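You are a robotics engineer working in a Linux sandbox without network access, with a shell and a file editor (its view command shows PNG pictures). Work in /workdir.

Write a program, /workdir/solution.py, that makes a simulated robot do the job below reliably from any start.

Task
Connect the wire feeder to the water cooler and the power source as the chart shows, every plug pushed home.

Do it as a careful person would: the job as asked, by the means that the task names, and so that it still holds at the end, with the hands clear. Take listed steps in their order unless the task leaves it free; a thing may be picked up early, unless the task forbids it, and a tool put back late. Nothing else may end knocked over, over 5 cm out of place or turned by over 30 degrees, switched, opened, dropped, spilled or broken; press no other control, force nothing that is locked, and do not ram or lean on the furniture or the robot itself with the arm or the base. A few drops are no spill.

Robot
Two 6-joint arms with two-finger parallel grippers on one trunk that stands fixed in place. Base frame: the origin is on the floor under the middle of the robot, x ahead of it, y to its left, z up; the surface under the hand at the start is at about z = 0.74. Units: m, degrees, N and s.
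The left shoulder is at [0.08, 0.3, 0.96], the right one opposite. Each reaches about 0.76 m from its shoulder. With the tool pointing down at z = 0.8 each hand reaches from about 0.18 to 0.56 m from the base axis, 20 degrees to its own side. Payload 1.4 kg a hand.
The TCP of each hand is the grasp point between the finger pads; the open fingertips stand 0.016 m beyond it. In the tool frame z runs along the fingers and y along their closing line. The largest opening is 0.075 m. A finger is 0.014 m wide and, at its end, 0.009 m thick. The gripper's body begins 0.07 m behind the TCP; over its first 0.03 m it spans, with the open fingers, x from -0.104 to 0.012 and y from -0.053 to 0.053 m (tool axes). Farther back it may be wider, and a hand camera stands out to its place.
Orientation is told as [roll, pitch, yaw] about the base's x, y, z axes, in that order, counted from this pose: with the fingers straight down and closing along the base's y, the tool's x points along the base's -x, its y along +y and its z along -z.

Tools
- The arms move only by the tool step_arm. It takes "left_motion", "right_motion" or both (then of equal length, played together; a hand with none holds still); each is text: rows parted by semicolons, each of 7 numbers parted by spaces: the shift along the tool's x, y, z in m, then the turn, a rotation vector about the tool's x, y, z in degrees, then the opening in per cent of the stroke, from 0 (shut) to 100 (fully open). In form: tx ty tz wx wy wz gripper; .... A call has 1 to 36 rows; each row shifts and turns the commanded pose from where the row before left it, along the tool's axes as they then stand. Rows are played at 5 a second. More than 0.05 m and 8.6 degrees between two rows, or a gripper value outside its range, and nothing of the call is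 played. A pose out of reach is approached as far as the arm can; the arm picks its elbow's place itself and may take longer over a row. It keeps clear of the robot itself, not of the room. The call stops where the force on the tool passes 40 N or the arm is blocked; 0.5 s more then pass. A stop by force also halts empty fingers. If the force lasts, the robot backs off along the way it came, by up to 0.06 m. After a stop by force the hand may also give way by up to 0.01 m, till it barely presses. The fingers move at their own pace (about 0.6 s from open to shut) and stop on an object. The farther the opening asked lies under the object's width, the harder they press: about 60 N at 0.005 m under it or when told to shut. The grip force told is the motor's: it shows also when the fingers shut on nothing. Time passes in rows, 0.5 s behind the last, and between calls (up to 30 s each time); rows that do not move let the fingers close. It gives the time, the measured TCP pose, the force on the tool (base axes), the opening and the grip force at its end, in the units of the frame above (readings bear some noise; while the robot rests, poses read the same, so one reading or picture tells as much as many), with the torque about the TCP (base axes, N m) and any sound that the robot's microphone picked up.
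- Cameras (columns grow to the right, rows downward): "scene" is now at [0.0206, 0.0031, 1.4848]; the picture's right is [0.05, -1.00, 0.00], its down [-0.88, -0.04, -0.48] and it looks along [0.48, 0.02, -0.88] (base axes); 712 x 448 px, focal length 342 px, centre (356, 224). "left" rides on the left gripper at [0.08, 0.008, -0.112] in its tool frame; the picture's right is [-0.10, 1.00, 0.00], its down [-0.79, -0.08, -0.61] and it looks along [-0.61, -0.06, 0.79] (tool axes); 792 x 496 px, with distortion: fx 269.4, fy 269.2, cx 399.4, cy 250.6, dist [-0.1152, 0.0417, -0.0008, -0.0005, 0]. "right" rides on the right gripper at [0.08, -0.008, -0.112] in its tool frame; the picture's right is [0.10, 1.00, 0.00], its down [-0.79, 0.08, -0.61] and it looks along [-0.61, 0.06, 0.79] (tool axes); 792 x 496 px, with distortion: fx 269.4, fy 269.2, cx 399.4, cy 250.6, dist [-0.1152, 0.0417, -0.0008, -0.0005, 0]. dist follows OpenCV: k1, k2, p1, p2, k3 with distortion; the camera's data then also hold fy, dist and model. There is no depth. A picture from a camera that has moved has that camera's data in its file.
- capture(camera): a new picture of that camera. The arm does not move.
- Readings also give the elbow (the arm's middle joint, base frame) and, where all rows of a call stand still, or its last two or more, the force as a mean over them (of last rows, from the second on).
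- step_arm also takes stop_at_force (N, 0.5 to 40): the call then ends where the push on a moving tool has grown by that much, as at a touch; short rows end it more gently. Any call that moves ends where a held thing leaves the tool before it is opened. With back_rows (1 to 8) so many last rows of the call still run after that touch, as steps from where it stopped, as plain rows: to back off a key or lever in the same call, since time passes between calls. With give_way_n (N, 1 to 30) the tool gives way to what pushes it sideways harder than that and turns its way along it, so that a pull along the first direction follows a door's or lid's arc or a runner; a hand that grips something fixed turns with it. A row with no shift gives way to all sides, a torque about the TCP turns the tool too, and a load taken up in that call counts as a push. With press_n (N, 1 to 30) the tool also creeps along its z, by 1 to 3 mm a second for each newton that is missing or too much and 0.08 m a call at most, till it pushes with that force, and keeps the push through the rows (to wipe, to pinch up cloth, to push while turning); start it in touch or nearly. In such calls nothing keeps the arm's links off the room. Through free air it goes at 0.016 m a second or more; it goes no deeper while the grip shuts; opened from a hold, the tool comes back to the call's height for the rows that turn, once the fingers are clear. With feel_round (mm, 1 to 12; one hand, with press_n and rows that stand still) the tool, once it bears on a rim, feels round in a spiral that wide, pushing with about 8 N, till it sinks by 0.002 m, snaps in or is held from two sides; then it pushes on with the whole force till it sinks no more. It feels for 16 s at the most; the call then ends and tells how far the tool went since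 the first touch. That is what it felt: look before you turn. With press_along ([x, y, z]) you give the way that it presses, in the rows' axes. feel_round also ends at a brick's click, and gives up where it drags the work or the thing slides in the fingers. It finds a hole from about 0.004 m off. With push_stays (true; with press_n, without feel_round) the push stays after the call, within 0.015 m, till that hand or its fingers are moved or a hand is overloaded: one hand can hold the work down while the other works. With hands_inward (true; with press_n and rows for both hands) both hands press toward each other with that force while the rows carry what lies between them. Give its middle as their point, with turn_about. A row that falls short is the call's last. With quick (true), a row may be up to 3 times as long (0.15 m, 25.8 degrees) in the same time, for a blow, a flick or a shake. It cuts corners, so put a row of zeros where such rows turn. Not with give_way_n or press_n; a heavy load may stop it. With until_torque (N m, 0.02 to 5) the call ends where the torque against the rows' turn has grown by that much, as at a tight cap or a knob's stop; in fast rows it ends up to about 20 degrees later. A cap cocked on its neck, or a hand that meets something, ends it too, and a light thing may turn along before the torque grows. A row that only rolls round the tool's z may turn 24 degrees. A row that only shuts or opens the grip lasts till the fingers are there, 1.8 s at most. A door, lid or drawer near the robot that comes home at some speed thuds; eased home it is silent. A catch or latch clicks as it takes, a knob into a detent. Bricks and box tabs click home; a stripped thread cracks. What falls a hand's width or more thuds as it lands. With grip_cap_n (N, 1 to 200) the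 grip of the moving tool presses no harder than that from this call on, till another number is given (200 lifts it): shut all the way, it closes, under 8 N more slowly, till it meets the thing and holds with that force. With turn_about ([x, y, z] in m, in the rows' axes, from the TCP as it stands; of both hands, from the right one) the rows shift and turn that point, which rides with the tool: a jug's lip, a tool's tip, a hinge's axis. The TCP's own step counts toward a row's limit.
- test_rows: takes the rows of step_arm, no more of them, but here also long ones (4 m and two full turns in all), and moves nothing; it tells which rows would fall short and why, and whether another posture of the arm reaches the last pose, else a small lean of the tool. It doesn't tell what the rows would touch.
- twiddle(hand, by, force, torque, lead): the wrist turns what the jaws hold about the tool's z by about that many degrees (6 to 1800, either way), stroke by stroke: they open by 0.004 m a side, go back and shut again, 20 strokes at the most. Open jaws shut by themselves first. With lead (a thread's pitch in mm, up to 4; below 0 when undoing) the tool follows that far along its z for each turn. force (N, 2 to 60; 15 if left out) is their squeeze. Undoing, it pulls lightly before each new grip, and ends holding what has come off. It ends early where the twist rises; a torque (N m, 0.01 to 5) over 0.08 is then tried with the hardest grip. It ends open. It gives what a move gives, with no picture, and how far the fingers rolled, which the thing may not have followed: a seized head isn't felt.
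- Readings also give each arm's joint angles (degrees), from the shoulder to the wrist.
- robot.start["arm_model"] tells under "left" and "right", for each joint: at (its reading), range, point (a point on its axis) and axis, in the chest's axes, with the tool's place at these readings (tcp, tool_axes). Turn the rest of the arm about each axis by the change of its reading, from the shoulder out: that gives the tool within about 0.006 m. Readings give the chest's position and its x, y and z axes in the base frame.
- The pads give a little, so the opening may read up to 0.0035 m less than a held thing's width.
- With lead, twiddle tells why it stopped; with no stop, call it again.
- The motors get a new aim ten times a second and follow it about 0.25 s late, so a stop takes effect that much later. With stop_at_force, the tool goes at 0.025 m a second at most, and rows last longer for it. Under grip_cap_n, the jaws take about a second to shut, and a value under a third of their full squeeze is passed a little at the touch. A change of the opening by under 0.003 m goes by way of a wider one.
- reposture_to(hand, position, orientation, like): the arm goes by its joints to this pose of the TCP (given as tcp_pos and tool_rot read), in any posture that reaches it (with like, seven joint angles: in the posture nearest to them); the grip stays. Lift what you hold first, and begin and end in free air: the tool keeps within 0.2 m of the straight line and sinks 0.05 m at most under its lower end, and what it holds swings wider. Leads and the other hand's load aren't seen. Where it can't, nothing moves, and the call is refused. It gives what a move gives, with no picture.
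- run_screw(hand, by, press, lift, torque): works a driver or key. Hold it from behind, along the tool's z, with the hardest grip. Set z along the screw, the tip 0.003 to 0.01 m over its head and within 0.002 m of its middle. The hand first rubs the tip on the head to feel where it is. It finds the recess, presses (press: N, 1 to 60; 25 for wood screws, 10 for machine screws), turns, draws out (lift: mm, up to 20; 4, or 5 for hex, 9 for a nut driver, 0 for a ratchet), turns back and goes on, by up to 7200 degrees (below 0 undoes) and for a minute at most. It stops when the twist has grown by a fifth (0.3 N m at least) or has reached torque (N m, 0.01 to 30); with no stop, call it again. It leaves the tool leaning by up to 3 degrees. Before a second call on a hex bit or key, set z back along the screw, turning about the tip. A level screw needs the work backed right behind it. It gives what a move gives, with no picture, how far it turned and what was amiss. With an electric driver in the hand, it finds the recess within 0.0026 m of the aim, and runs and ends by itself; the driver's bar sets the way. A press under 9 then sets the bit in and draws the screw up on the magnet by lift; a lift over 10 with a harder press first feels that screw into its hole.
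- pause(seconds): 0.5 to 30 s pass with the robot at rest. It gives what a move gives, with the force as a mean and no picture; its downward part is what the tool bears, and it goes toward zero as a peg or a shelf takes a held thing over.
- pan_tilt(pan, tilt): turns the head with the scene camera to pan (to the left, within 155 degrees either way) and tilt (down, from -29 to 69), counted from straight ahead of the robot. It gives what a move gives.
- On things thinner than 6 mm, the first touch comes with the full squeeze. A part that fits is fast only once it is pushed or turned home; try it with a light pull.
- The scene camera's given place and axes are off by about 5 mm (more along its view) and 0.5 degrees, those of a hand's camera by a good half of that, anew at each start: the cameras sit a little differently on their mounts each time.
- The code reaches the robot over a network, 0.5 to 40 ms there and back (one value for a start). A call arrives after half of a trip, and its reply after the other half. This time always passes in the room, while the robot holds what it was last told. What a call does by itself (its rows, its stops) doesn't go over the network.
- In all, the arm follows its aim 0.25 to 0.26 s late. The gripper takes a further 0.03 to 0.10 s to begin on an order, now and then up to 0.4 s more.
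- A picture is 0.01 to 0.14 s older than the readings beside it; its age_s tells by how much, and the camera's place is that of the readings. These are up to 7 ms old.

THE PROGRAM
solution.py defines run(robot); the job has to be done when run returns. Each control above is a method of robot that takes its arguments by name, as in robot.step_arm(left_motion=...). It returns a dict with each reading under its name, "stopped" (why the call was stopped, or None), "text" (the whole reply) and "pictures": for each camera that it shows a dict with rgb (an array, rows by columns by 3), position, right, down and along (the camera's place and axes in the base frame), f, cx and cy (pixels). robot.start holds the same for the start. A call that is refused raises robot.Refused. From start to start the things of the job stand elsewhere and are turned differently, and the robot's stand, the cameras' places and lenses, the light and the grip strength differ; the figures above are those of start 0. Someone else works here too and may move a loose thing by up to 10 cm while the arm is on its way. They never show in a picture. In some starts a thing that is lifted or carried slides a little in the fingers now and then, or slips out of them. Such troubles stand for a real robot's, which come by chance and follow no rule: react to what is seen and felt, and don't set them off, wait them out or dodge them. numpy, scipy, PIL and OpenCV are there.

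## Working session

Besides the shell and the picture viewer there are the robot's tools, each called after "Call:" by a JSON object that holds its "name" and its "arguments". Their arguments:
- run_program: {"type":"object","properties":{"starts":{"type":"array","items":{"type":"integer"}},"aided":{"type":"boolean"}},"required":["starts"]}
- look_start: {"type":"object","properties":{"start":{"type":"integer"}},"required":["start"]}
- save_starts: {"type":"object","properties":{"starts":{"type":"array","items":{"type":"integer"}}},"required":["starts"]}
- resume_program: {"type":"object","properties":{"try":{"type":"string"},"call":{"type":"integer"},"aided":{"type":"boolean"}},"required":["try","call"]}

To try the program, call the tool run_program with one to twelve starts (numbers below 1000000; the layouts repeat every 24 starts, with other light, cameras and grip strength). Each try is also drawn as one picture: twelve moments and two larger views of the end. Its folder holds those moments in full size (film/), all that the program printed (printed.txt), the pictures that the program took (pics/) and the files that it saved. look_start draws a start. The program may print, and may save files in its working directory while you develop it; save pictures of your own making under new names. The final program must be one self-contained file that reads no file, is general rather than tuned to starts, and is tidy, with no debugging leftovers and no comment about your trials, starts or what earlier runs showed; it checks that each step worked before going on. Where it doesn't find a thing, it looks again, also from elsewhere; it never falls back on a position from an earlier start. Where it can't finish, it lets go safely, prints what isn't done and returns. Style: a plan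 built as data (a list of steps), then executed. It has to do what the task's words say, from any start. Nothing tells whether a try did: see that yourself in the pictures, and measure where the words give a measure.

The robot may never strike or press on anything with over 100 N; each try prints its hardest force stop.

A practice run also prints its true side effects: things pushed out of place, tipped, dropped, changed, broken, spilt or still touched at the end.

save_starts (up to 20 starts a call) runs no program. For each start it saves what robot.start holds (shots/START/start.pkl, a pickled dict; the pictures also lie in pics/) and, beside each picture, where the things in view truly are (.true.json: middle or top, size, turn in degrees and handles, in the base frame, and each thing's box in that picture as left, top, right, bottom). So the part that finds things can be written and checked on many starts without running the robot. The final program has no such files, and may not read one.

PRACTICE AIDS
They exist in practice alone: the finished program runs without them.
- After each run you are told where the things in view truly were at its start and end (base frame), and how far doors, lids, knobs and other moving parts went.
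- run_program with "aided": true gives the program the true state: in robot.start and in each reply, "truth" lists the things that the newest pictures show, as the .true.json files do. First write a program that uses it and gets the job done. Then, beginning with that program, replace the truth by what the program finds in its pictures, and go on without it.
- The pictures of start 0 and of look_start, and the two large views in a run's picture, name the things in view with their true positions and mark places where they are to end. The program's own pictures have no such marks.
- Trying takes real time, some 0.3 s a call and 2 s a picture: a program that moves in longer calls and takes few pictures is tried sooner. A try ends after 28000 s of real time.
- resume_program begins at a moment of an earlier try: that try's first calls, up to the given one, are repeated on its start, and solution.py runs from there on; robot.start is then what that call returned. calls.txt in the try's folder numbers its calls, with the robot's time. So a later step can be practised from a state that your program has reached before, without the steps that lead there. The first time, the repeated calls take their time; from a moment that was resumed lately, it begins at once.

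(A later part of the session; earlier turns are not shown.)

```bash
cd /workdir; wc -l src/*; cat src/p7_job.py
```

```text
   306 src/p1_model.py
   189 src/p2_view.py
   235 src/p3_calib.py
   248 src/p4_leads.py
   259 src/p5_motion.py
   332 src/p6_holds.py
   578 src/p7_job.py
  2147 total
# ------------------------------------------------------------------------------ the job

STILL = level(0, 0, 0, 0)
MOVES, DRAWS, SHIFTS, STROKES = 24, 3, 5, 14
FLEX = 0.0003  # how far an arm bends, unknown to its readings, for each newton
PUSHES = ((7, 0.0006), (13, 0.0015), (20, 0.003), (26, 0.003), (31, 0.003), (35, 0.003))  # newtons, and the depth they must reach
PULLS = (4, 10, 16, 22)
INWARD = np.array([MM, 0, 0])
WIGGLE = 2 * DEG * np.array([(1, 0), (0, 1), (-1, 0), (0, -1), (0, 0)])


class Push:
    """Feels for a socket with a held plug, and pushes it home. Places are those of its tip in the socket's frame."""

    def __init__(self, job, side, mouth, plug):
        self.job, self.body, self.side, self.mouth, self.plug = job, job.body, side, mouth, plug
        self.frame = level(*mouth.at, mouth.heading)
        self.likeliest = MM * np.array([0, 0.5 + 0.7 * SIDES[side], 0.5])
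        self.wind_up = np.zeros(3)
        self.lag = STILL

    @property
    def tip(self):
        return (self.frame.inverse() @ self.job.tool(self.side) @ self.plug).at

    @property
    def clicked(self):
        return "snap" in self.body.heard

    def tool_at(self, place, tilt=(0, 0)):
        return self.mouth.moved(self.frame.axes @ place).nudged([0, 0, 0, 0, *tilt]) @ self.plug.inverse()

    def command(self, place, force=0, tilt=(0, 0)):
        """What keeps the soft wrist at a place while the tip bears on with a force."""
        q = backward(self.side, self.job.as_read(self.side, self.tool_at(place + self.wind_up, tilt)))
        tips = forward(self.side, q + 1e-5 * np.vstack([np.zeros(6), np.eye(6)])).points([self.plug.at])[:, 0]
        torque = (tips[1:] - tips[0]) / 1e-5 @ self.mouth.ahead * force
        return forward(self.side, q + torque / JOINT_STIFFNESS) @ self.lag

    def play(self, *commands):
        self.body.play({self.side: commands}, pace=0.2)

    def run_up(self, place):
        """Draws back and comes slowly up to a place, so that the joints' friction always acts the same way."""
        back = np.r_[place[0] - 0.005, self.tip[1:]]
        self.play(self.command(back), *(self.command(place - short * INWARD) for short in (8, 8, 6.5, 5, 3.5, 2, 1, 0)))
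        self.wind_up += 0.7 * (place - self.tip)

    def find_rim(self):
        """Touches the socket beside its hole. Returns how deep that is."""
        beside = self.likeliest + [0, -0.007 * SIDES[self.side], 0.002]
        self.job.settle(self.side, self.tool_at(beside - 16 * INWARD))
        self.lag = self.body.read[self.side].inverse() @ self.body.aim[self.side]
        self.run_up(beside - 8 * INWARD)
        for depth in range(-5, 10, 2):
            self.play(self.command(beside + (depth - 1) * INWARD), self.command(beside + depth * INWARD))
            if self.tip[0] < (depth - 2.3) * MM:
                break
        force = PUSHES[0][0]
        self.play(self.command(self.tip + INWARD, force / 2), self.command(self.tip + 2 * INWARD, force))
        return self.tip[0] - FLEX * force

    def drive(self, rim):
        """Pushes ever harder, as long as the plug seems to be in the hole, till it clicks. Returns how deep it has gone."""
        entry = self.tip
        depth = entry[0] - rim
        for force, least in PUSHES:
            last = -1
            while last + 0.001 < depth < 0.035 and not self.clicked:
                place = self.tip + 2 * INWARD + 0.25 * (entry - self.tip) * [0, 1, 1]
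                rising = [self.command(place - INWARD, force - 3)] if last < 0 else []
                self.play(*rising, *(self.command(place, force, tilt) for tilt in (WIGGLE if force > 30 else WIGGLE[-1:])))
                last, depth = depth, self.tip[0] - FLEX * force - rim
            if depth < least:
                break
        return depth

    def run(self):
        rim = self.find_rim()
        spots = MM * grid([0], np.arange(-8, 8.1, 0.5), np.arange(-8, 8.1, 0.5))
        chance = (1 + np.square((spots - self.likeliest) / 0.005).sum(1)) ** -2
        for _ in range(STROKES):
            aim = spots[np.argmax(chance)] + [rim, 0, 0.0007]
            self.run_up(aim - 3 * INWARD)
            self.play(*(self.command(aim + depth * INWARD) for depth in (-2, -1, 0, 1)))
            touch = self.tip
            depth = self.drive(rim)
            if self.clicked:
                return self.play(self.command(np.r_[rim + depth, touch[1:]]))
            if depth > PUSHES[-1][1]:
                for pull in PULLS:
                    if self.tip[0] > rim:
                        self.play(self.command(self.tip - 6 * INWARD, -pull))
                raise Setback("the plug did not click home")
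            apart = np.square(spots - touch)[:, 1:].sum(1)
            chance *= 1 - 0.95 * np.exp(-apart / 0.002 ** 2)
            chance *= 1 - 0.5 * np.exp(-np.square(spots + [0, 0, 0.0007] - aim)[:, 1:].sum(1) / 0.001 ** 2)
            if depth > PUSHES[0][1]:
                chance *= 0.2 + np.exp(-apart / 0.003 ** 2)
        raise Setback("the plug did not find the socket")


class Job:
    def __init__(self, robot):
        self.robot = robot
        self.body = Body(robot)
        mounts = {side: self.body.read[side].inverse() @ View(side, robot.start["pictures"][side]).read for side in SIDES}
        self.calibration = Calibration(self.body.read, mounts)
        self.drift = {side: STILL for side in SIDES}
        self.mounted = set()
        self.arms = []
        self.seated = []
        self.holds = {}
        self.tried = []
        self.drawn_to = []
        self.drawing = False
        self.laid = None
        self.way_out = {}

    # --- seeing

    def view(self, camera, picture=None):
        """A picture with its pose, its looks and the robot marked in it."""
        view = View(camera, picture or self.robot.capture(camera=camera)["pictures"][camera])
        if camera in SIDES and camera not in self.mounted and self.body.opening[camera] > STROKE - 0.002:
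            if self.calibration.fit_mount(view, STROKE):
                self.mounted.add(camera)
        view.pose = self.calibration.camera(view)
        view.mark_trunk()
        for side in SIDES:
            if side == camera:
                view.mark_hand(self.calibration.mount[side], self.body.opening[side])
            else:
                centres, radii = self.balls(side)
                view.mark_balls(centres, radii + 0.008)
        view.classify()
        return view

    def look(self, camera, picture=None, wide=False):
        """A picture that has also been used to correct the calibration."""
        view = self.view(camera, picture)
        if camera == "scene" and not self.holds:
            self.calibration.find_machines(view)
        view.anchored = self.calibration.update(view, view.robot, wide)
        if camera in SIDES and not view.anchored:
            view.anchored = self.calibration.update(view, view.robot, wide=True)
        if camera in SIDES:
            self.drift[camera] = view.pose @ self.calibration.camera(view).inverse()
        return view

    def bench(self, camera):
        return Bench(self.look(camera), self.calibration, self.seated)

    def lookout(self, side, wanted):
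        """The pose with room for an arm that comes nearest to the wanted (back, left, heading, lean) at the feeder."""
        places = grid(np.arange(0.1, 0.25, 0.03), np.arange(-0.48, 0.49, 0.04), wanted[2] + np.arange(-40, 41, 20) * DEG,
                      np.array([10, 28, 47]) * DEG)
        back, left, heading, lean = places.T
        spots = self.calibration.panel("feeder") @ level(-back, left, 0.11 - 0.06 * lean, heading)
        tools = Pose(spots.at, tool_axes(spots.heading, lean))
        gap = self.room(side).clearance_at(tools, STROKE)
        merit = np.minimum(gap, 0.035) - np.abs(places - wanted) @ [0.05, 0.02, 0.01, 0.01]
        best = np.argmax(np.where(gap > 0.02, merit, -1))
        return (tools[best], merit[best]) if gap[best] > 0.02 else (None, -1)

    def benches(self, ways):
        """The bench as the head sees it, then as a free hand sees it toward the left (1) or the right (-1)."""
        yield self.bench("scene")
        for way in ways:
            lookouts = {side: self.lookout(side, (0.17, -0.05 * way, 90 * DEG * way, 28 * DEG))
                        for side in self.arms if side not in self.holds}
            side = max(lookouts, key=lambda side: lookouts[side][1])
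            if lookouts[side][0] is not None:
                self.go({side: lookouts[side][0]})
                bench = self.bench(side)
                self.park(side)
                yield bench

    # --- moving

    def joints(self, side):
        return self.calibration.true_joints(side, self.body.read[side])

    def balls(self, side):
        return self.calibration.balls(side, self.joints(side), self.body.opening[side])

    def tool(self, side):
        return self.drift[side] @ self.calibration.true_tool(side, self.body.read[side])

    def as_read(self, side, tool):
        return self.calibration.read_tool(side, self.drift[side].inverse() @ tool)

    def room(self, side, alone=False):
        return Room(side, self.calibration, self.seated, None if alone else self.balls(other(side)))

    def room_beside(self, side, far_tool):
        """An arm's room when the other arm's tool is at a pose."""
        far = other(side)
        return Room(side, self.calibration, self.seated, self.calibration.balls(far, self.calibration.joints(far, far_tool), 0.03))

    def anchor(self, colour):
        """Where the cable leaves the lead's seated plug, if there is one."""
        return next((socket_outlet(self.calibration, *end) for end in self.seated if end[0] == colour), None)

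    def outlet(self, side):
        return self.holds[side].outlet(self.tool(side) @ self.holds[side].in_hand)

    def go(self, goals):
        """Takes one arm or both by a clear way to tool poses."""
        goal = np.array([self.calibration.joints(side, tool) for side, tool in goals.items()])
        if overstretched(goal).any():
            raise Setback("a place is out of reach")
        movers = [Mover(self.room(side, alone=len(goals) == 2), max(self.body.opening[side], self.body.grip[side]),
                        self.holds[side].load if side in self.holds else np.zeros((0, 3))) for side in goals]
        ties = []
        for side in set(goals) & set(self.holds):
            ties = [self.anchor(self.holds[side].colour), *(self.outlet(far) for far in self.holds if far not in goals)]
        ties = [tie.points([(STIFF_END, 0, 0)])[0] for tie in ties if tie]
        cable = CABLE_LENGTH + sum(hold.cable - CABLE_LENGTH for hold in self.holds.values())
        route = Router(movers, ties, tether_length(cable)).route(np.array([self.joints(side) for side in goals]), goal)
        self.drift.update({side: STILL for side in goals})
        self.body.move({side: forward(side, self.calibration.read_joints(side, route[:, i])) for i, side in enumerate(goals)}, rest=1)
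        for side in goals:
            if np.linalg.norm(self.body.read[side].at - self.body.aim[side].at) > 0.03:
                raise Setback(f"the {side} arm fell short")

    def glide(self, side, *tools, pace=0.5, **options):
        self.body.move({side: [self.as_read(side, tool) for tool in tools]}, pace=pace, **options)

    def settle(self, side, tool, within=0.0007):
        """Glides to a pose, and makes up for what the soft joints leave short."""
        for _ in range(3):
            self.glide(side, tool, rest=1)
            if not within < np.linalg.norm(self.tool(side).at - tool.at) < 0.008:
                break

    def park(self, side):
        missing = PARKED - self.calibration.read_joints(side, self.joints(side))
        if np.abs(missing).max() > 6 * DEG:
            self.go({side: self.calibration.tool(side, self.joints(side) + missing)})

    # --- choosing what to take

    def takers(self, colour, machine):
        """The arms that can push a plug into this socket."""
        lead, socket = LEADS[colour], self.calibration.socket(machine, colour)
        return [side for side in self.arms
                if plugging_pose(self.room(side, alone=True), lead, socket, nominal_plug(lead))[1] > ENOUGH_ROOM]

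    def ends_to_hold(self, colour):
        """By machine, the arms that may hold the ends needed for the next socket: if they can, one arm has each free end.

        The first end is that by which the lead can be drawn out from under the last one that was connected.
        """
        takers = {machine: self.takers(colour, machine) for machine, _ in CHART[colour] if (colour, machine) not in self.seated}
        if len(takers) == 2 and all(own_side(colour, machine) in takers[machine] for machine in takers):
            order = list(MACHINES)[::-1 if any(machine == "cooler" for _, machine in self.seated) else 1]
            return {machine: [own_side(colour, machine)] for machine in order if machine in takers}
        return dict(list(takers.items())[:1])

    def free_end(self, bench, colour, machine, tie):
        """The sighting of the end that is to go into this machine, or None. The tie is where the other end is held, if it is."""
        lead = LEADS[colour]
        ends = bench.ends(lead)
        if tie:
            ends = [end for end in ends if 0.15 < np.linalg.norm((end.plug.at - tie.at)[:2]) < CABLE_LENGTH + lead.length + 0.01]
            ends = ends or sorted(bench.lost_ends(lead), key=lambda end: -np.linalg.norm(end.plug.at - tie.at))
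            return ends[0] if ends else None
        if len(ends) < 2:
            ends += [lost for lost in bench.lost_ends(lead) if all(np.linalg.norm(lost.plug.at - end.plug.at) > 0.2 for end in ends)]
        outward = SIDES[own_side(colour, machine)] * self.calibration.panel("feeder").axes[:, 1]
        if len(ends) == 1 and (ends[0].plug.at - ends[0].spine.at[-1]) @ outward < 0:
            return None
        return max(ends[:2], key=lambda end: end.plug.at @ outward, default=None)

    def place_for(self, hold, alone=False):
        rooms = {side: self.room(side, alone=True) for side in SIDES}
        if not hold.machine:
            return place_aside(hold, rooms[hold.side])
        takers = self.ends_to_hold(hold.colour).get(hold.machine) or [hold.side]
        return place_to_regrasp(hold, rooms, takers, self.anchor(hold.colour), None if alone else self.holds.get(other(hold.side)))

    def drawback(self, hold):
        """What a hold loses by the move that has to follow it."""
        if hold.machine and self.drawing and not self.holds:
            return 0.15 * shortfall(self.room(hold.side, alone=True), hold)
        return 0 if hold.ready else max(0.02 - self.place_for(hold).merit, 0) / 2

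    def best_hold(self, holds):
        """The best of the holds, shunning those like one that has been tried; or None."""
        def merit(hold):
            alike = sum((tried.side, tried.ready) == (hold.side, hold.ready) and np.linalg.norm(tried.spine.at - hold.spine.at) < 0.025
                        for tried in self.tried)
            return hold.merit - 0.008 * alike ** 2 - (alike > 2)

        best, best_merit, kinds = None, -0.3, set()
        for hold in sorted(holds, key=merit, reverse=True):
            kind = hold.side, hold.ready, hold.flip, hold.lean, id(hold.sighting)
            if kind not in kinds and merit(hold) > best_merit:
                kinds.add(kind)
                loss = self.drawback(hold)
                if merit(hold) - loss > best_merit:
                    best, best_merit = hold, merit(hold) - loss
        return best

    def choose_hold(self, colour, machine, takers):
        """The next hold on the way to having this machine's end of the lead ready in the hand of a taker; or None."""
        tie = self.anchor(colour) or next(map(self.outlet, self.holds), None)
        way = SIDES[own_side(colour, machine)]
        for bench in self.benches([way] * bool(self.drawn_to[1:]) if self.holds else (way, -way)):
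            end = self.free_end(bench, colour, machine, tie)
            if end:
                rooms = {side: self.room(side) for side in self.arms if side not in self.holds}
                holds = [hold for room in rooms.values() for hold in moving_holds(room, colour, machine, end, tie)]
                if end.match > 0:
                    holds += [hold for side in takers for hold in ready_holds(rooms[side], colour, machine, end)]
                hold = self.best_hold(holds)
                if hold:
                    return hold
        return None

    # --- handling leads

    def aim_again(self, hold):
        """The hold, corrected sideways by a look from close behind."""
        bench, lead = self.bench(hold.side), hold.lead
        if hold.behind > lead.length:
            spine, match = bench.cable_near(lead, hold.spine)
        else:
            plug, match = bench.plug_near(lead, hold.sighting.plug)
            spine = plug @ hold.sighting.plug.inverse() @ hold.spine
        if match > PLUG_MATCH:
            spine = spine.moved((spine.inverse() @ hold.spine).at[0] * spine.ahead)
            if room_to_grasp(self.room(hold.side), hold.tools_at(spine), hold.radius) > -0.001:
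                return replace(hold, spine=spine)
        if bench.shows("wood", hold.spine.points(grid(np.linspace(-0.015, 0.015, 7), [0], [0]))).mean() > 0:
            raise Setback("it is not where it was seen")
        return hold

    def touch_down(self, side, tool, above):
        """Lowers the tool to a pose, or till it bears on something. Returns how far it stays above the pose."""
        self.way_out[side] = above
        self.glide(side, tool.toward(above, 0.85), tool.toward(above, 0.55), rest=1)
        with suppress(Setback):
            self.glide(side, tool, pace=0.1, stop_at_force=15)
        return (self.tool(side).at - tool.at)[2]

    def pick_up(self, hold):
        side = hold.side
        self.tried.append(hold)
        self.body.grip[side] = open_for(hold.radius)
        self.go({side: hold.tools_at(hold.spine)[1]})
        hold = self.aim_again(hold)
        too_high = self.touch_down(side, *hold.tools_at(hold.spine))
        self.body.set_grip(side, 0)
        width = self.body.opening[side]
        if not -0.0045 < width - 2 * hold.radius < 0.002:
            raise Setback("the fingers did not close on it alone")
        plug = self.tool(side).inverse() @ hold.spine @ Pose(np.array([hold.behind, 0, 0]), spin(0, hold.roll))
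        plug = Pose(plug.at * [1, 0, 1], spin(1, np.arctan2(plug.ahead[0], plug.ahead[2]) - np.pi / 2))
        self.holds[side] = replace(hold, plug=plug, width=width, ready=hold.ready and too_high < 0.005)
        self.back_away()

    def put_down(self, hold):
        """Lays a held end in the best place for it; failing that, back where it was."""
        place = self.place_for(hold)
        if place.merit < -0.5:
            place = Place(hold.spine, hold.roll, 0)
        tool, above = hold.tools_at(place.spine, place.roll)
        self.go({hold.side: above, **place.trailing})
        self.touch_down(hold.side, tool.toward(above, 0.04), above)
        self.laid = self.holds.pop(hold.side).machine

    def draw_straight(self, hold):
        """Pulls a lead by its held end toward the station, each time to a new place, which shifts its other end."""
        tool = drawing_pose(self.room(hold.side), hold, self.drawn_to)
        if not tool:
            raise Setback("there is no room to draw it out")
        self.drawn_to.append(tool.at)
        self.go({hold.side: tool})

    def plug_in(self, hold):
        """Takes a held plug to its socket, with the other end following if that is held too, and pushes it home."""
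        side, partner = hold.side, self.holds.get(other(hold.side))

        def mouth_now():
            return plugging_pose(self.room(side, alone=True), hold.lead, self.calibration.socket(hold.machine, hold.colour), hold.plug)[0]

        mouth = mouth_now()
        goals = {side: mouth.moved(0.008 * UP - 0.028 * mouth.ahead) @ hold.plug.inverse()}
        hold.ready = False
        if partner:
            goals[partner.side] = following_pose(self.room_beside(partner.side, goals[side]), partner,
                                                 socket_outlet(self.calibration, hold.colour, hold.machine), CABLE_LENGTH)
            if not goals[partner.side]:
                raise Setback("there is no room for the hand with the other end")
        self.go(goals)
        if abs(self.body.opening[side] - hold.width) > 0.002:
            raise Setback("the plug has slid in the fingers")
        self.look(side)
        mouth = mouth_now()
        self.way_out[side] = mouth.moved(-0.03 * mouth.ahead) @ hold.plug.inverse()
        Push(self, side, mouth, hold.plug).run()
        self.seated.append((hold.colour, hold.machine))
        del self.holds[side]
        self.way_out[side] = self.tool(side).moved(0.035 * mouth.axes[:, 2] - 0.02 * mouth.ahead)

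    def back_away(self):
        while self.way_out:
            self.glide(*self.way_out.popitem())

    def check_holds(self):
        """Notes what has slid in the fingers or out of them."""
        for side, hold in list(self.holds.items()):
            width = self.body.opening[side]
            if width < 0.004:
                print(f"The {hold.colour} lead has slipped out of the {side} hand.")
                del self.holds[side]
            elif abs(width - hold.width) > 0.002:
                hold.ready = False

    def free_hands(self):
        """Opens, backs away and parks each hand that has nothing to hold, in spite of setbacks."""
        for _ in range(3):
            try:
                self.check_holds()
                free = [side for side in SIDES if side not in self.holds]
                for side in free:
                    if self.body.grip[side] == 0:
                        self.body.set_grip(side, min(STROKE, self.body.opening[side] + 0.015))
                self.back_away()
                for side in free:
                    self.park(side)
                return
            except Setback as setback:
                print(f"Freeing the hands: {setback}")

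    def attempt(self, action, *details):
        try:
            action(*details)
        except (Setback, ValueError) as setback:
            print(f"Setback: {setback}")
        self.free_hands()

    def take_end(self, colour, machine, takers):
        """Picks up the end for this machine. If it cannot be had, the lead is drawn out or laid differently."""
        hold = self.choose_hold(colour, machine, takers)
        if hold:
            self.pick_up(hold)
        elif self.holds and len(self.drawn_to) < DRAWS:
            self.draw_straight(*self.holds.values())
        elif self.anchor(colour):
            raise Setback(f"the {colour} lead's free end is not in view and in reach")
        else:
            self.lay_all_down()
            self.drawn_to = []
            bench = self.bench("scene")
            ends = [self.free_end(bench, colour, name, None) for name in (machine, other_machine(colour, machine))]
            self.take_aside(colour, [[end] for end in ends if end], self.courses(bench))

    def courses(self, bench):
        """By colour, points along each lead that lies loose in view."""
        ends = {colour: bench.ends(lead)[:2] for colour, lead in LEADS.items() if not self.anchor(colour)}
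        return {colour: np.vstack([end.course for end in ends[colour]]) for colour in ends if ends[colour]}

    def take_aside(self, colour, choices, courses, covered=None):
        """Picks a lead up, by the first choice of ends that allows it, to lay it off the others, above all off one that it covers."""
        shunned = [(course, 0.07 if name == covered else 0.02) for name, course in courses.items() if name != colour]
        for ends in choices:
            hold = self.best_hold([replace(hold, shunned=shunned) for end in ends for side in self.arms
                                   for hold in moving_holds(self.room(side), colour, None, end, None)])
            if hold:
                return self.pick_up(hold)
        raise Setback(f"the {colour} lead is not in view and in reach")

    def regrasp(self, unready):
        """Lays down an end that is not held ready: first that on the side where the hanging leads reach farthest, because
        a hand that holds its plug ready cannot follow so far. If it hinders, it lets go too."""
        loops = self.room("left").loops[:, 1]
        hold = max(unready, key=lambda hold: (SIDES[hold.side] * loops).max() - 0.01 * SIDES[hold.side])
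        partner = self.holds.get(other(hold.side))
        if partner and self.place_for(hold).merit < self.place_for(hold, alone=True).merit - 0.025:
            self.put_down(partner)
            self.free_hands()
        if hold.side in self.holds:
            self.put_down(hold)

    def next_move(self, colour):
        """Does the next thing toward seating a plug: both ends are taken ready first, so that neither falls off the bench."""
        wanted = self.ends_to_hold(colour)
        missing = [machine for machine in wanted if all(hold.machine != machine for hold in self.holds.values())]
        unready = [hold for hold in self.holds.values() if not hold.ready]
        self.drawing = len(wanted) == 2 and not self.drawn_to
        if self.holds and self.drawing:
            self.draw_straight(*self.holds.values())
        elif missing:
            machine = self.laid if self.laid in missing and not self.drawing else missing[0]
            self.take_end(colour, machine, wanted[machine])
        elif unready:
            self.regrasp(unready)
        elif self.holds:
            self.plug_in(min(self.holds.values(), key=lambda hold: hold.machine != "feeder"))

    def lay_all_down(self):
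        for side in 2 * list(self.holds):
            if side in self.holds:
                self.attempt(self.put_down, self.holds[side])
        self.holds.clear()
        self.free_hands()

    def look_close(self, side):
        tool, _ = self.lookout(side, (0.1, 0.12 * SIDES[side], 0, 47 * DEG))
        if tool:
            self.go({side: tool})
            if self.look(side, wide=True).anchored and side not in self.arms:
                self.arms.append(side)

    # --- the steps

    def get_bearings(self):
        """Finds the machines, and the errors of the cameras and of the arms."""
        pictures = self.robot.start["pictures"]
        self.look("scene", pictures["scene"])
        self.arms = [side for side in SIDES if self.look(side, pictures[side], wide=True).anchored]
        self.free_hands()
        self.look("scene")
        for side in SIDES:
            self.attempt(self.look_close, side)

    def uncover(self, colour):
        """Moves aside the leads that lie across this one, which would otherwise be carried along with it."""
        self.tried = []
        for _ in range(0 if self.anchor(colour) else SHIFTS):
            bench = self.bench("scene")
            courses = self.courses(bench)
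            riders = [name for name in courses if name != colour and colour in courses
                      and bench.lies_on(LEADS[name], courses[name], LEADS[colour], courses[colour])]
            if not riders:
                break
            self.attempt(self.take_aside, riders[0], [bench.ends(LEADS[riders[0]])[:2]], courses, colour)
            self.lay_all_down()

    def lay_out(self, colour):
        """Draws a lead to the left, out from under those on the right, so that it can later be drawn off over them."""
        self.tried, self.drawing = [], False
        for _ in range(0 if self.anchor(colour) else 3):
            if not self.holds:
                self.attempt(self.take_end, colour, "cooler", ["left"])
        self.lay_all_down()

    def connect(self, colour):
        """Brings this lead's plugs into their sockets, unless they sit there."""
        self.tried, self.drawn_to, self.laid = [], [], None
        for _ in range(MOVES):
            if any((colour, machine) not in self.seated for machine, _ in CHART[colour]):
                self.attempt(self.next_move, colour)
        self.lay_all_down()

    def report(self):
        for colour, ends in CHART.items():
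            for machine, label in ends:
                if (colour, machine) not in self.seated:
                    print(f"Not done: the {colour} lead is not in {label} of the {machine}.")


def make_plan():
    """The leads go in from right to left, and lower sockets before the ones over them. A second round makes good what is missing."""
    def steps(action, *colours):
        return [step for colour in colours for step in (("uncover", colour), (action, colour))]

    right, left = steps("connect", "black", "green", "grey"), steps("connect", "blue", "red")
    return [("get_bearings",), *right, *steps("lay_out", "red"), *left, *right, *left, ("report",)]


def run(robot):
    job = Job(robot)
    for action, *details in make_plan():
        getattr(job, action)(*details)
```

```bash
cd /workdir; cat src/p6*.py
```

```text
# ------------------------------------------------------------------------------ choosing holds

ENOUGH_ROOM = 0.002
PLENTY_OF_ROOM = 0.014
RESTING_BEND = 0.085
STIFF_END = 0.04  # so much of a cable goes straight on from where it is held
ABOUT_TURN = level(0, 0, 0, np.pi)


def grasp(spine, radius, lean, roll):
    """The tool that holds a lying lead there, with a fingertip on the bench, and the tool lifted from there."""
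    axes = tool_axes(spine.heading, lean, roll)
    upward = (spin(2, spine.heading) @ spin(0, roll))[..., 2]
    height = 0.003 * np.abs(axes[..., 2, 0]) + (radius + 0.003) * np.abs(axes[..., 2, 1]) - 0.017 * axes[..., 2, 2]
    tool = Pose(spine.at + ((TABLE + height - spine.at[..., 2]) / upward[..., 2])[..., None] * upward, axes)
    return tool, tool.moved(0.065 * upward - 0.012 * spine.ahead)


def open_for(radius):
    return 2 * radius + 0.013


@dataclass
class Hold:
    """A way to hold one end of a lead: by its plug, ready for a socket, or just so as to move it.

    The spine is the pose on the lying lead between the fingers, so far behind the plug's tip, with x toward it. The hand
    faces the same way unless it is flipped. The cable is what there is of it between the hold and the lead's other plug.
    An end that is only to be laid aside is for no machine, and has the courses of other leads to shun, with their weights.
    """
    side: str
    colour: str
    machine: str
    sighting: Sighting
    spine: Pose
    behind: float
    radius: float
    flip: float
    lean: float
    roll: float
    cable: float
    merit: float
    ready: bool = False
    plug: Pose = None
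    width: float = 0.0
    shunned: list = None

    @property
    def lead(self):
        return LEADS[self.colour]

    def tools_at(self, spine, roll=None):
        return grasp(spine @ level(0, 0, 0, self.flip), self.radius, self.lean, self.roll if roll is None else roll)

    @property
    def in_hand(self):
        """The spine in the tool's frame."""
        spine = level(0, 0, TABLE + self.radius, 0)
        return self.tools_at(spine, 0.0)[0].inverse() @ spine

    def outlet(self, spine):
        """Where the cable sets out toward the lead's other end."""
        return spine @ level(min(self.behind - self.lead.length, 0), 0, 0, np.pi)

    @property
    def load(self):
        tip = self.in_hand.points([(min(self.behind, 0.12), 0, 0)])
        return np.vstack([self.outlet(self.in_hand).points([(STIFF_END, 0, 0)]), tip])


@dataclass
class Place:
    """Where an end is laid down, and where the other hand goes meanwhile if it has the other end."""
    spine: Pose
    roll: float
    merit: float
    trailing: dict = field(default_factory=dict)


def other_machine(colour, machine):
    return next(name for name, _ in CHART[colour] if name != machine)


def own_side(colour, machine):
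    """Which of a lead's two sockets, the left or the right, is the one in this machine."""
    order = list(MACHINES)
    return "left" if order.index(machine) < order.index(other_machine(colour, machine)) else "right"


def tether_length(cable):
    return cable - 2 * STIFF_END - 0.02


def resting_curve(calibration, colour, machine, length):
    """The pose, so far along the cable, of a lead that sits in this machine and bends round toward its other one."""
    way = SIDES[own_side(colour, machine)]
    angle = min(length / RESTING_BEND, np.pi / 2)
    aside = length + RESTING_BEND * (1 - np.cos(angle) - angle)
    return socket_outlet(calibration, colour, machine) @ level(RESTING_BEND * np.sin(angle), way * aside, 0, way * angle)


def station(calibration, side):
    """Where a plug's tip is best laid for the arm on that side: out at the end of the row of machines, pointing away."""
    feeder = calibration.panel("feeder")
    if side == "left":
        return feeder @ level(-0.22, (feeder.inverse() @ calibration.panel("cooler")).at[1] + WALL - 0.03, 0, np.pi / 2)
    return feeder @ level(-0.19, -0.5, 0, -np.pi / 2)


def off_the_bench(calibration, points):
    """How far points lie outside the free strip between the machines and the bench's edge."""
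    feeder = calibration.panel("feeder")
    end = (feeder.inverse() @ calibration.panel("cooler")).at[1] + WALL - 0.02
    return Box(feeder, (-0.24, -0.62, -1), (-0.07, end, 1)).distance(points).clip(0)


def nominal_plug(lead):
    """Where a plug lies in the tool's frame when it is held ready."""
    tool, _ = grasp(level(0, 0, TABLE + lead.radius, 0), lead.radius, lead.lean, 0.0)
    return tool.inverse() @ level(lead.hold_at, 0, TABLE + lead.radius, 0)


def room_to_grasp(room, tools, radius):
    opening = open_for(np.max(radius))
    return np.minimum(np.minimum(*(room.clearance_at(tool, opening) for tool in tools)), PLENTY_OF_ROOM)


def crowding(room, bench, lead, spine, radius, tool):
    """How much other leads are in the way of a hand that comes down on this one, counted as a loss of room."""
    beside = grid((-0.006, 0.002, 0.01), (-0.012, -0.006, 0.006, 0.012))
    beside = beside + np.asarray(radius)[..., None, None] * np.sign(beside) * [0, 1]
    camera = tool @ level(*GRIPPER_BALLS[-1, :3], 0)
    under_camera = bench.clutter(lead, Pose(camera.at, spine.axes), grid((-0.012, 0, 0.012), (-0.016, -0.008, 0, 0.008, 0.016)))
    return (0.018 * bench.clutter(lead, spine, beside) + 0.005 * under_camera * (camera.at[..., 2] < TABLE + 0.045)
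            + 0.5 * (0.005 - room.gap_to_loops(tool, hand_balls(0.03))).clip(0, 0.05))


def plug_crowding(bench, lead, plug):
    """The same for other leads that a plug rests on or against."""
    return 0.012 * bench.clutter(lead, plug, grid(-lead.length * np.linspace(0, 1.2, 7), np.linspace(-1, 1, 5) * (lead.radius + 0.003)))


def plugging_pose(room, lead, socket, held):
    """The socket, rolled about its axis so that the hand has most room, and how much that is."""
    rolls = np.arange(-50, 51, 5) * DEG
    mouths = socket @ Pose(np.zeros(3), spin(0, rolls))
    gap = np.min([room.clearance_at(mouths.moved(depth * socket.ahead) @ held.inverse(), opening)
                  for depth, opening in ((lead.pin, open_for(lead.radius)), (-0.04, 2 * lead.radius))], 0)
    gap[overstretched(room.calibration.joints(room.side, mouths.moved(0.04 * socket.ahead) @ held.inverse()))] = -1
    best = np.argmax(np.minimum(gap, 0.008) - 0.005 * np.abs(rolls))
    return mouths[best], gap[best]


def ready_holds(room, colour, machine, sighting):
    """The holds from which a plug can be pushed into a socket."""
    lead = LEADS[colour]
    rolls = np.arange(-30, 31, 7.5) * DEG
    spine = sighting.plug @ level(-lead.hold_at, 0, 0, 0)
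    tools = grasp(spine, lead.radius, lead.lean, rolls)
    gap = room_to_grasp(room, tools, lead.radius)
    merit = (gap - 0.012 * np.abs(rolls) - plug_crowding(sighting.bench, lead, sighting.plug)
             - crowding(room, sighting.bench, lead, spine, lead.radius, tools[0]))
    return [Hold(room.side, colour, machine, sighting, spine, lead.hold_at, lead.radius, 0.0, lead.lean, rolls[i],
                 CABLE_LENGTH, merit[i], ready=True) for i in np.flatnonzero(gap > ENOUGH_ROOM)]


def moving_holds(room, colour, machine, sighting, tie):
    """The holds for laying a lead's end elsewhere. The tie is where its other end is held, if it is."""
    lead = LEADS[colour]
    body_end = max(part[1] for part in lead.parts if part[2] * MM > 0.9 * lead.radius) * MM
    on_body = sighting.behind < body_end - 0.004
    usable = np.flatnonzero(sighting.shown & (on_body | (sighting.behind > lead.length + 0.015)))
    usable = np.r_[usable[:10], usable[10:24:2]]
    index, flip, lean, roll = grid(usable, (0, np.pi), np.arange(-20, 41, 20) * DEG, np.arange(-30, 31, 15) * DEG).T
    index = index.astype(int)
    spine, behind = sighting.spine[index], sighting.behind[index]
    radius = np.where(on_body, lead.radius, lead.cable_radius)[index]
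    cable = CABLE_LENGTH - (behind - lead.length).clip(0)
    if tie is not None and sighting.match == 0:
        cable = np.minimum(cable, np.linalg.norm(spine.at - tie.at, axis=1) + 0.02)
    tools = grasp(spine @ level(0, 0, 0, flip), radius, lean, roll)
    gap = room_to_grasp(room, tools, radius)
    merit = (gap - 0.014 * np.abs(roll) - 0.002 * np.abs(lean) - 0.05 * behind - 0.1 * (behind - 0.14).clip(0) - 0.01
             - crowding(room, sighting.bench, lead, spine, radius, tools[0]))
    return [Hold(room.side, colour, machine, sighting, spine[i], behind[i], radius[i], flip[i], lean[i], roll[i],
                 cable[i], merit[i]) for i in np.flatnonzero(gap > ENOUGH_ROOM)]


def room_to_hover(room, hold, tools):
    """What there is of room for a hand that holds an end over the bench, as a merit."""
    tips = tools.points(hold.load)[:, 1]
    gap = np.min([room.clearance_at(tools, 2 * hold.radius)] + [box.distance(tips) - 0.01 for box in room.firm], 0)
    balls = np.vstack([hand_balls(2 * hold.radius), np.column_stack([hold.load, [0.01, 0.01]])])
    return np.where(gap > 0.008, np.minimum(gap, 0.02), -1) + np.minimum(room.gap_to_loops(tools, balls), 0.01)


def room_to_lay(room, hold, spines, roll):
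    """What there is of room on the bench for the hand and the end that it lays down, as a merit."""
    tools = hold.tools_at(spines, roll)
    gap = room_to_grasp(room, tools, hold.radius)
    tips = spines @ level(min(hold.behind, 0.2), 0, 0, 0)
    return (np.where(gap > ENOUGH_ROOM, gap / 2, -1) - crowding(room, hold.sighting.bench, hold.lead, spines, hold.radius, tools[0]) / 2
            - (0.02 - np.min([box.distance(tips.at) for box in room.firm], 0)).clip(0) - plug_crowding(hold.sighting.bench, hold.lead, tips))


def dipped(spines, dip):
    return spines @ Pose(np.zeros(3), spin(1, dip))


def trailing_pose(hold, partner, spines, dip):
    """The partner's tool, with its plug dipped, when the cable runs straight to it from an end that is laid down.

    A bent cable would spring straight when that end is let go, and might throw it off the bench.
    """
    cable = hold.cable + partner.cable - CABLE_LENGTH
    outlet = dipped(hold.outlet(spines) @ level(cable - 0.026 - 0.03 * dip, 0, 0.065, 0), dip) @ ABOUT_TURN
    return outlet @ partner.outlet(partner.in_hand).inverse()


def place_to_regrasp(hold, rooms, takers, anchor, partner):
    """Where to lay a held end so that one of the takers can then hold its plug ready.

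    That is near its station or, if the lead's other plug sits in its socket (the anchor), near its resting curve.
    """
    lead, room, bench = hold.lead, rooms[hold.side], hold.sighting.bench
    calibration = room.calibration
    wanted = station(calibration, own_side(hold.colour, hold.machine)) @ level(-hold.behind, 0, 0, 0)
    if anchor:
        wanted = resting_curve(calibration, hold.colour, other_machine(hold.colour, hold.machine), hold.cable - 0.02)
    dx, dy, swing = grid(np.arange(-0.3, 0.081, 0.02), np.arange(-0.16, 0.161, 0.02), np.arange(-6, 7) * (5 if partner else 10) * DEG).T
    spines = wanted @ level(dx, dy, TABLE + hold.radius - wanted.at[2], swing)
    plugs = spines @ level(min(hold.behind, 0.2), 0, 0, 0)
    grips = plugs @ level(-lead.hold_at, 0, 0, 0)
    roll, ease = room.least_turn((0, -20, 20), lambda roll: hold.tools_at(spines, roll)[0])
    merit = (-(0.015 if partner else 0.06) * np.abs(dx) - 0.04 * np.abs(dy) - 0.012 * np.abs(swing) + ease
             - 0.4 * (off_the_bench(calibration, plugs.at) + off_the_bench(calibration, spines.at))
             - 0.3 * (0.03 - np.linalg.norm(spines.at - hold.spine.at, axis=1)).clip(0)
             + 0.3 * (distances(grips.points(grid(np.arange(-0.14, 0.061, 0.04), [0], [0.01])), room.loops).min((1, 2)) - 0.04).clip(max=0))
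    if anchor:
        ties = [outlet.points([(STIFF_END, 0, 0)])[..., 0, :] for outlet in (hold.outlet(spines), anchor)]
        merit -= np.linalg.norm(ties[0] - ties[1], axis=-1) > tether_length(hold.cable)
    if partner:
        dip, ease = rooms[partner.side].least_turn((0, 15, 30), lambda dip: trailing_pose(hold, partner, spines, dip))
        merit += ease
    keep = np.argsort(0.012 * RANDOM.uniform(size=len(merit)) - merit)[:400]
    spines, plugs, grips, roll = spines[keep], plugs[keep], grips[keep], roll[keep]
    tools = grasp(grips, lead.radius, lead.lean, 0.0)
    merit = (merit[keep] + room_to_lay(room, hold, spines, roll) - crowding(room, bench, lead, grips, lead.radius, tools[0])
             + np.max([room_to_grasp(rooms[side], tools, lead.radius).clip(-0.03) for side in takers], 0)
             - 0.02 * bench.clutter(lead, plugs, grid(np.arange(-0.16, 0.01, 0.02), np.arange(-0.03, 0.031, 0.006))))
    trailing = {partner.side: trailing_pose(hold, partner, spines, dip[keep])} if partner else {}
    for side, tools in trailing.items():
        merit += room_to_hover(rooms[side], partner, tools) - 0.03
    best = np.argmax(merit)
    return Place(spines[best], roll[best], merit[best], {side: tools[best] for side, tools in trailing.items()})


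def place_aside(hold, room):
    """Where to lay a held end so that its lead lies in the open, off the other leads. It swings round a point on its cable."""
    sighting, calibration = hold.sighting, room.calibration
    first = min(np.searchsorted(sighting.behind, hold.behind + 0.28), len(sighting.behind) - 1)
    pivot = sighting.spine.at[first]
    chord = (hold.spine.at - pivot)[:2]
    pull, swing = grid(np.arange(0, 0.21, 0.025), np.arange(-40, 41, 2) * DEG).T
    reach = np.linalg.norm(chord) + pull
    spines = level(*pivot[:2], TABLE + hold.radius, np.arctan2(chord[1], chord[0]) + swing) @ level(reach, 0, 0, 0)
    tips = spines @ level(hold.behind, 0, 0, 0)
    swung = pivot + np.linspace(0, 1, 50)[:, None] * (tips.at - pivot)[:, None]
    left_lying = sighting.behind[first:] < CABLE_LENGTH + 2 * hold.lead.length - pull[:, None]
    lane = (calibration.panel("feeder").inverse() @ tips).at[:, 0]
    roll, ease = room.least_turn((0, -20, 20), lambda roll: hold.tools_at(spines, roll)[0])
    merit = (ease + room_to_lay(room, hold, spines, roll) - 0.01 * np.abs(swing) - 0.03 * pull
             - 0.03 * np.abs(lane + 0.17) - 0.4 * off_the_bench(calibration, tips.at)
             - 0.5 * (0.04 - np.linalg.norm(spines.at - hold.spine.at, axis=1)).clip(0))
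    for course, weight in hold.shunned:
        still = np.where(left_lying, distances(sighting.spine.at[first:, :2], course[:, :2]).min(1), 1).min(1)
        merit -= weight * ramp(np.minimum(distances(swung[..., :2], course[::2, :2]).min((1, 2)), still), 0.025, 0.003) ** 2
    best = np.argmax(merit)
    return Place(spines[best], roll[best], merit[best])


def shortfall(room, hold):
    """By how much a hand with this hold falls short of carrying its end along the bench, from the middle to the station."""
    way, feeder = SIDES[hold.side], room.calibration.panel("feeder")
    back, aside, heading, dip = grid((0.14, 0.2), np.arange(-0.1, 0.58, 0.02), np.array([75, 90, 105]) * DEG, np.array([-20, 0, 20]) * DEG).T
    tools = dipped(feeder @ level(-back, way * aside, 0.02, way * heading), dip) @ hold.in_hand.inverse()
    tips = aside[room.clearance_at(tools, 2 * hold.radius) > 0.008] + hold.behind
    farthest = way * (feeder.inverse() @ station(room.calibration, hold.side)).at[1]
    return max(tips.min(initial=0.5) - 0.06, 0) + max(farthest - tips.max(initial=0), 0)


def hovering_pose(room, hold, merit_of, dips=(0,)):
    """The tool pose over the bench, clear of everything, whose spine has the highest merit; or None."""
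    calibration = room.calibration
    back, left, height, heading, dip = grid(np.arange(0.1, 0.29, 0.02), np.arange(-0.66, 0.61, 0.02), (0.07, 0.1, 0.13, 0.16),
                                            np.arange(-120, 121, 10) * DEG, dips).T
    spines = dipped(calibration.panel("feeder") @ level(-back, left, TABLE + height - SOCKET_ROW, heading), dip)
    merit = merit_of(spines) - 0.1 * height - 0.005 * np.abs(dip) - 0.2 * off_the_bench(calibration, spines.at)
    keep = np.argsort(-merit)[:12000]
    keep = keep[room.reaches(spines[keep] @ hold.in_hand.inverse())][:1000]
    tools = spines[keep] @ hold.in_hand.inverse()
    merit = merit[keep] + room_to_hover(room, hold, tools)
    return tools[np.argmax(merit)] if merit.max(initial=-1) > -0.5 else None


def following_pose(room, hold, outlet, cable):
    """Where a hand can hold its end at ease while so much cable runs to it from an outlet; or None."""
    def merit_of(spines):
        own = hold.outlet(spines)
        chord = own.at - outlet.at
        leaving, arriving = ((heading - np.arctan2(chord[:, 1], chord[:, 0]) + np.pi) % (2 * np.pi) - np.pi
                             for heading in (outlet.heading, spines.heading))
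        at_ease = 0.95 * cable * (1 - (2 * leaving ** 2 - leaving * arriving + 2 * arriving ** 2) / 30)
        stretch = np.linalg.norm(chord + STIFF_END * (own.ahead - outlet.ahead), axis=1) - tether_length(cable)
        return (-0.3 * np.abs(np.linalg.norm(chord, axis=1) - at_ease) - (stretch > -0.005)
                - 0.012 * (leaving ** 2 + leaving * arriving + arriving ** 2))

    return hovering_pose(room, hold, merit_of)


def drawing_pose(room, hold, shunned):
    """Where a hand holds its end so that the lead is drawn out straight toward its station, away from some places; or None."""
    wanted = station(room.calibration, hold.side) @ level(-hold.behind, 0, 0, 0)

    def merit_of(spines):
        local = wanted.inverse() @ spines
        merit = -0.2 * np.abs(local.at[:, 0] - 0.02) - 0.05 * np.abs(local.at[:, 1]) - 0.01 * np.abs(local.heading)
        return merit - sum(0.03 * (np.linalg.norm((spines.at - place)[:, :2], axis=1) < 0.05) for place in shunned)

    return hovering_pose(room, hold, merit_of, (0, -20 * DEG))
```

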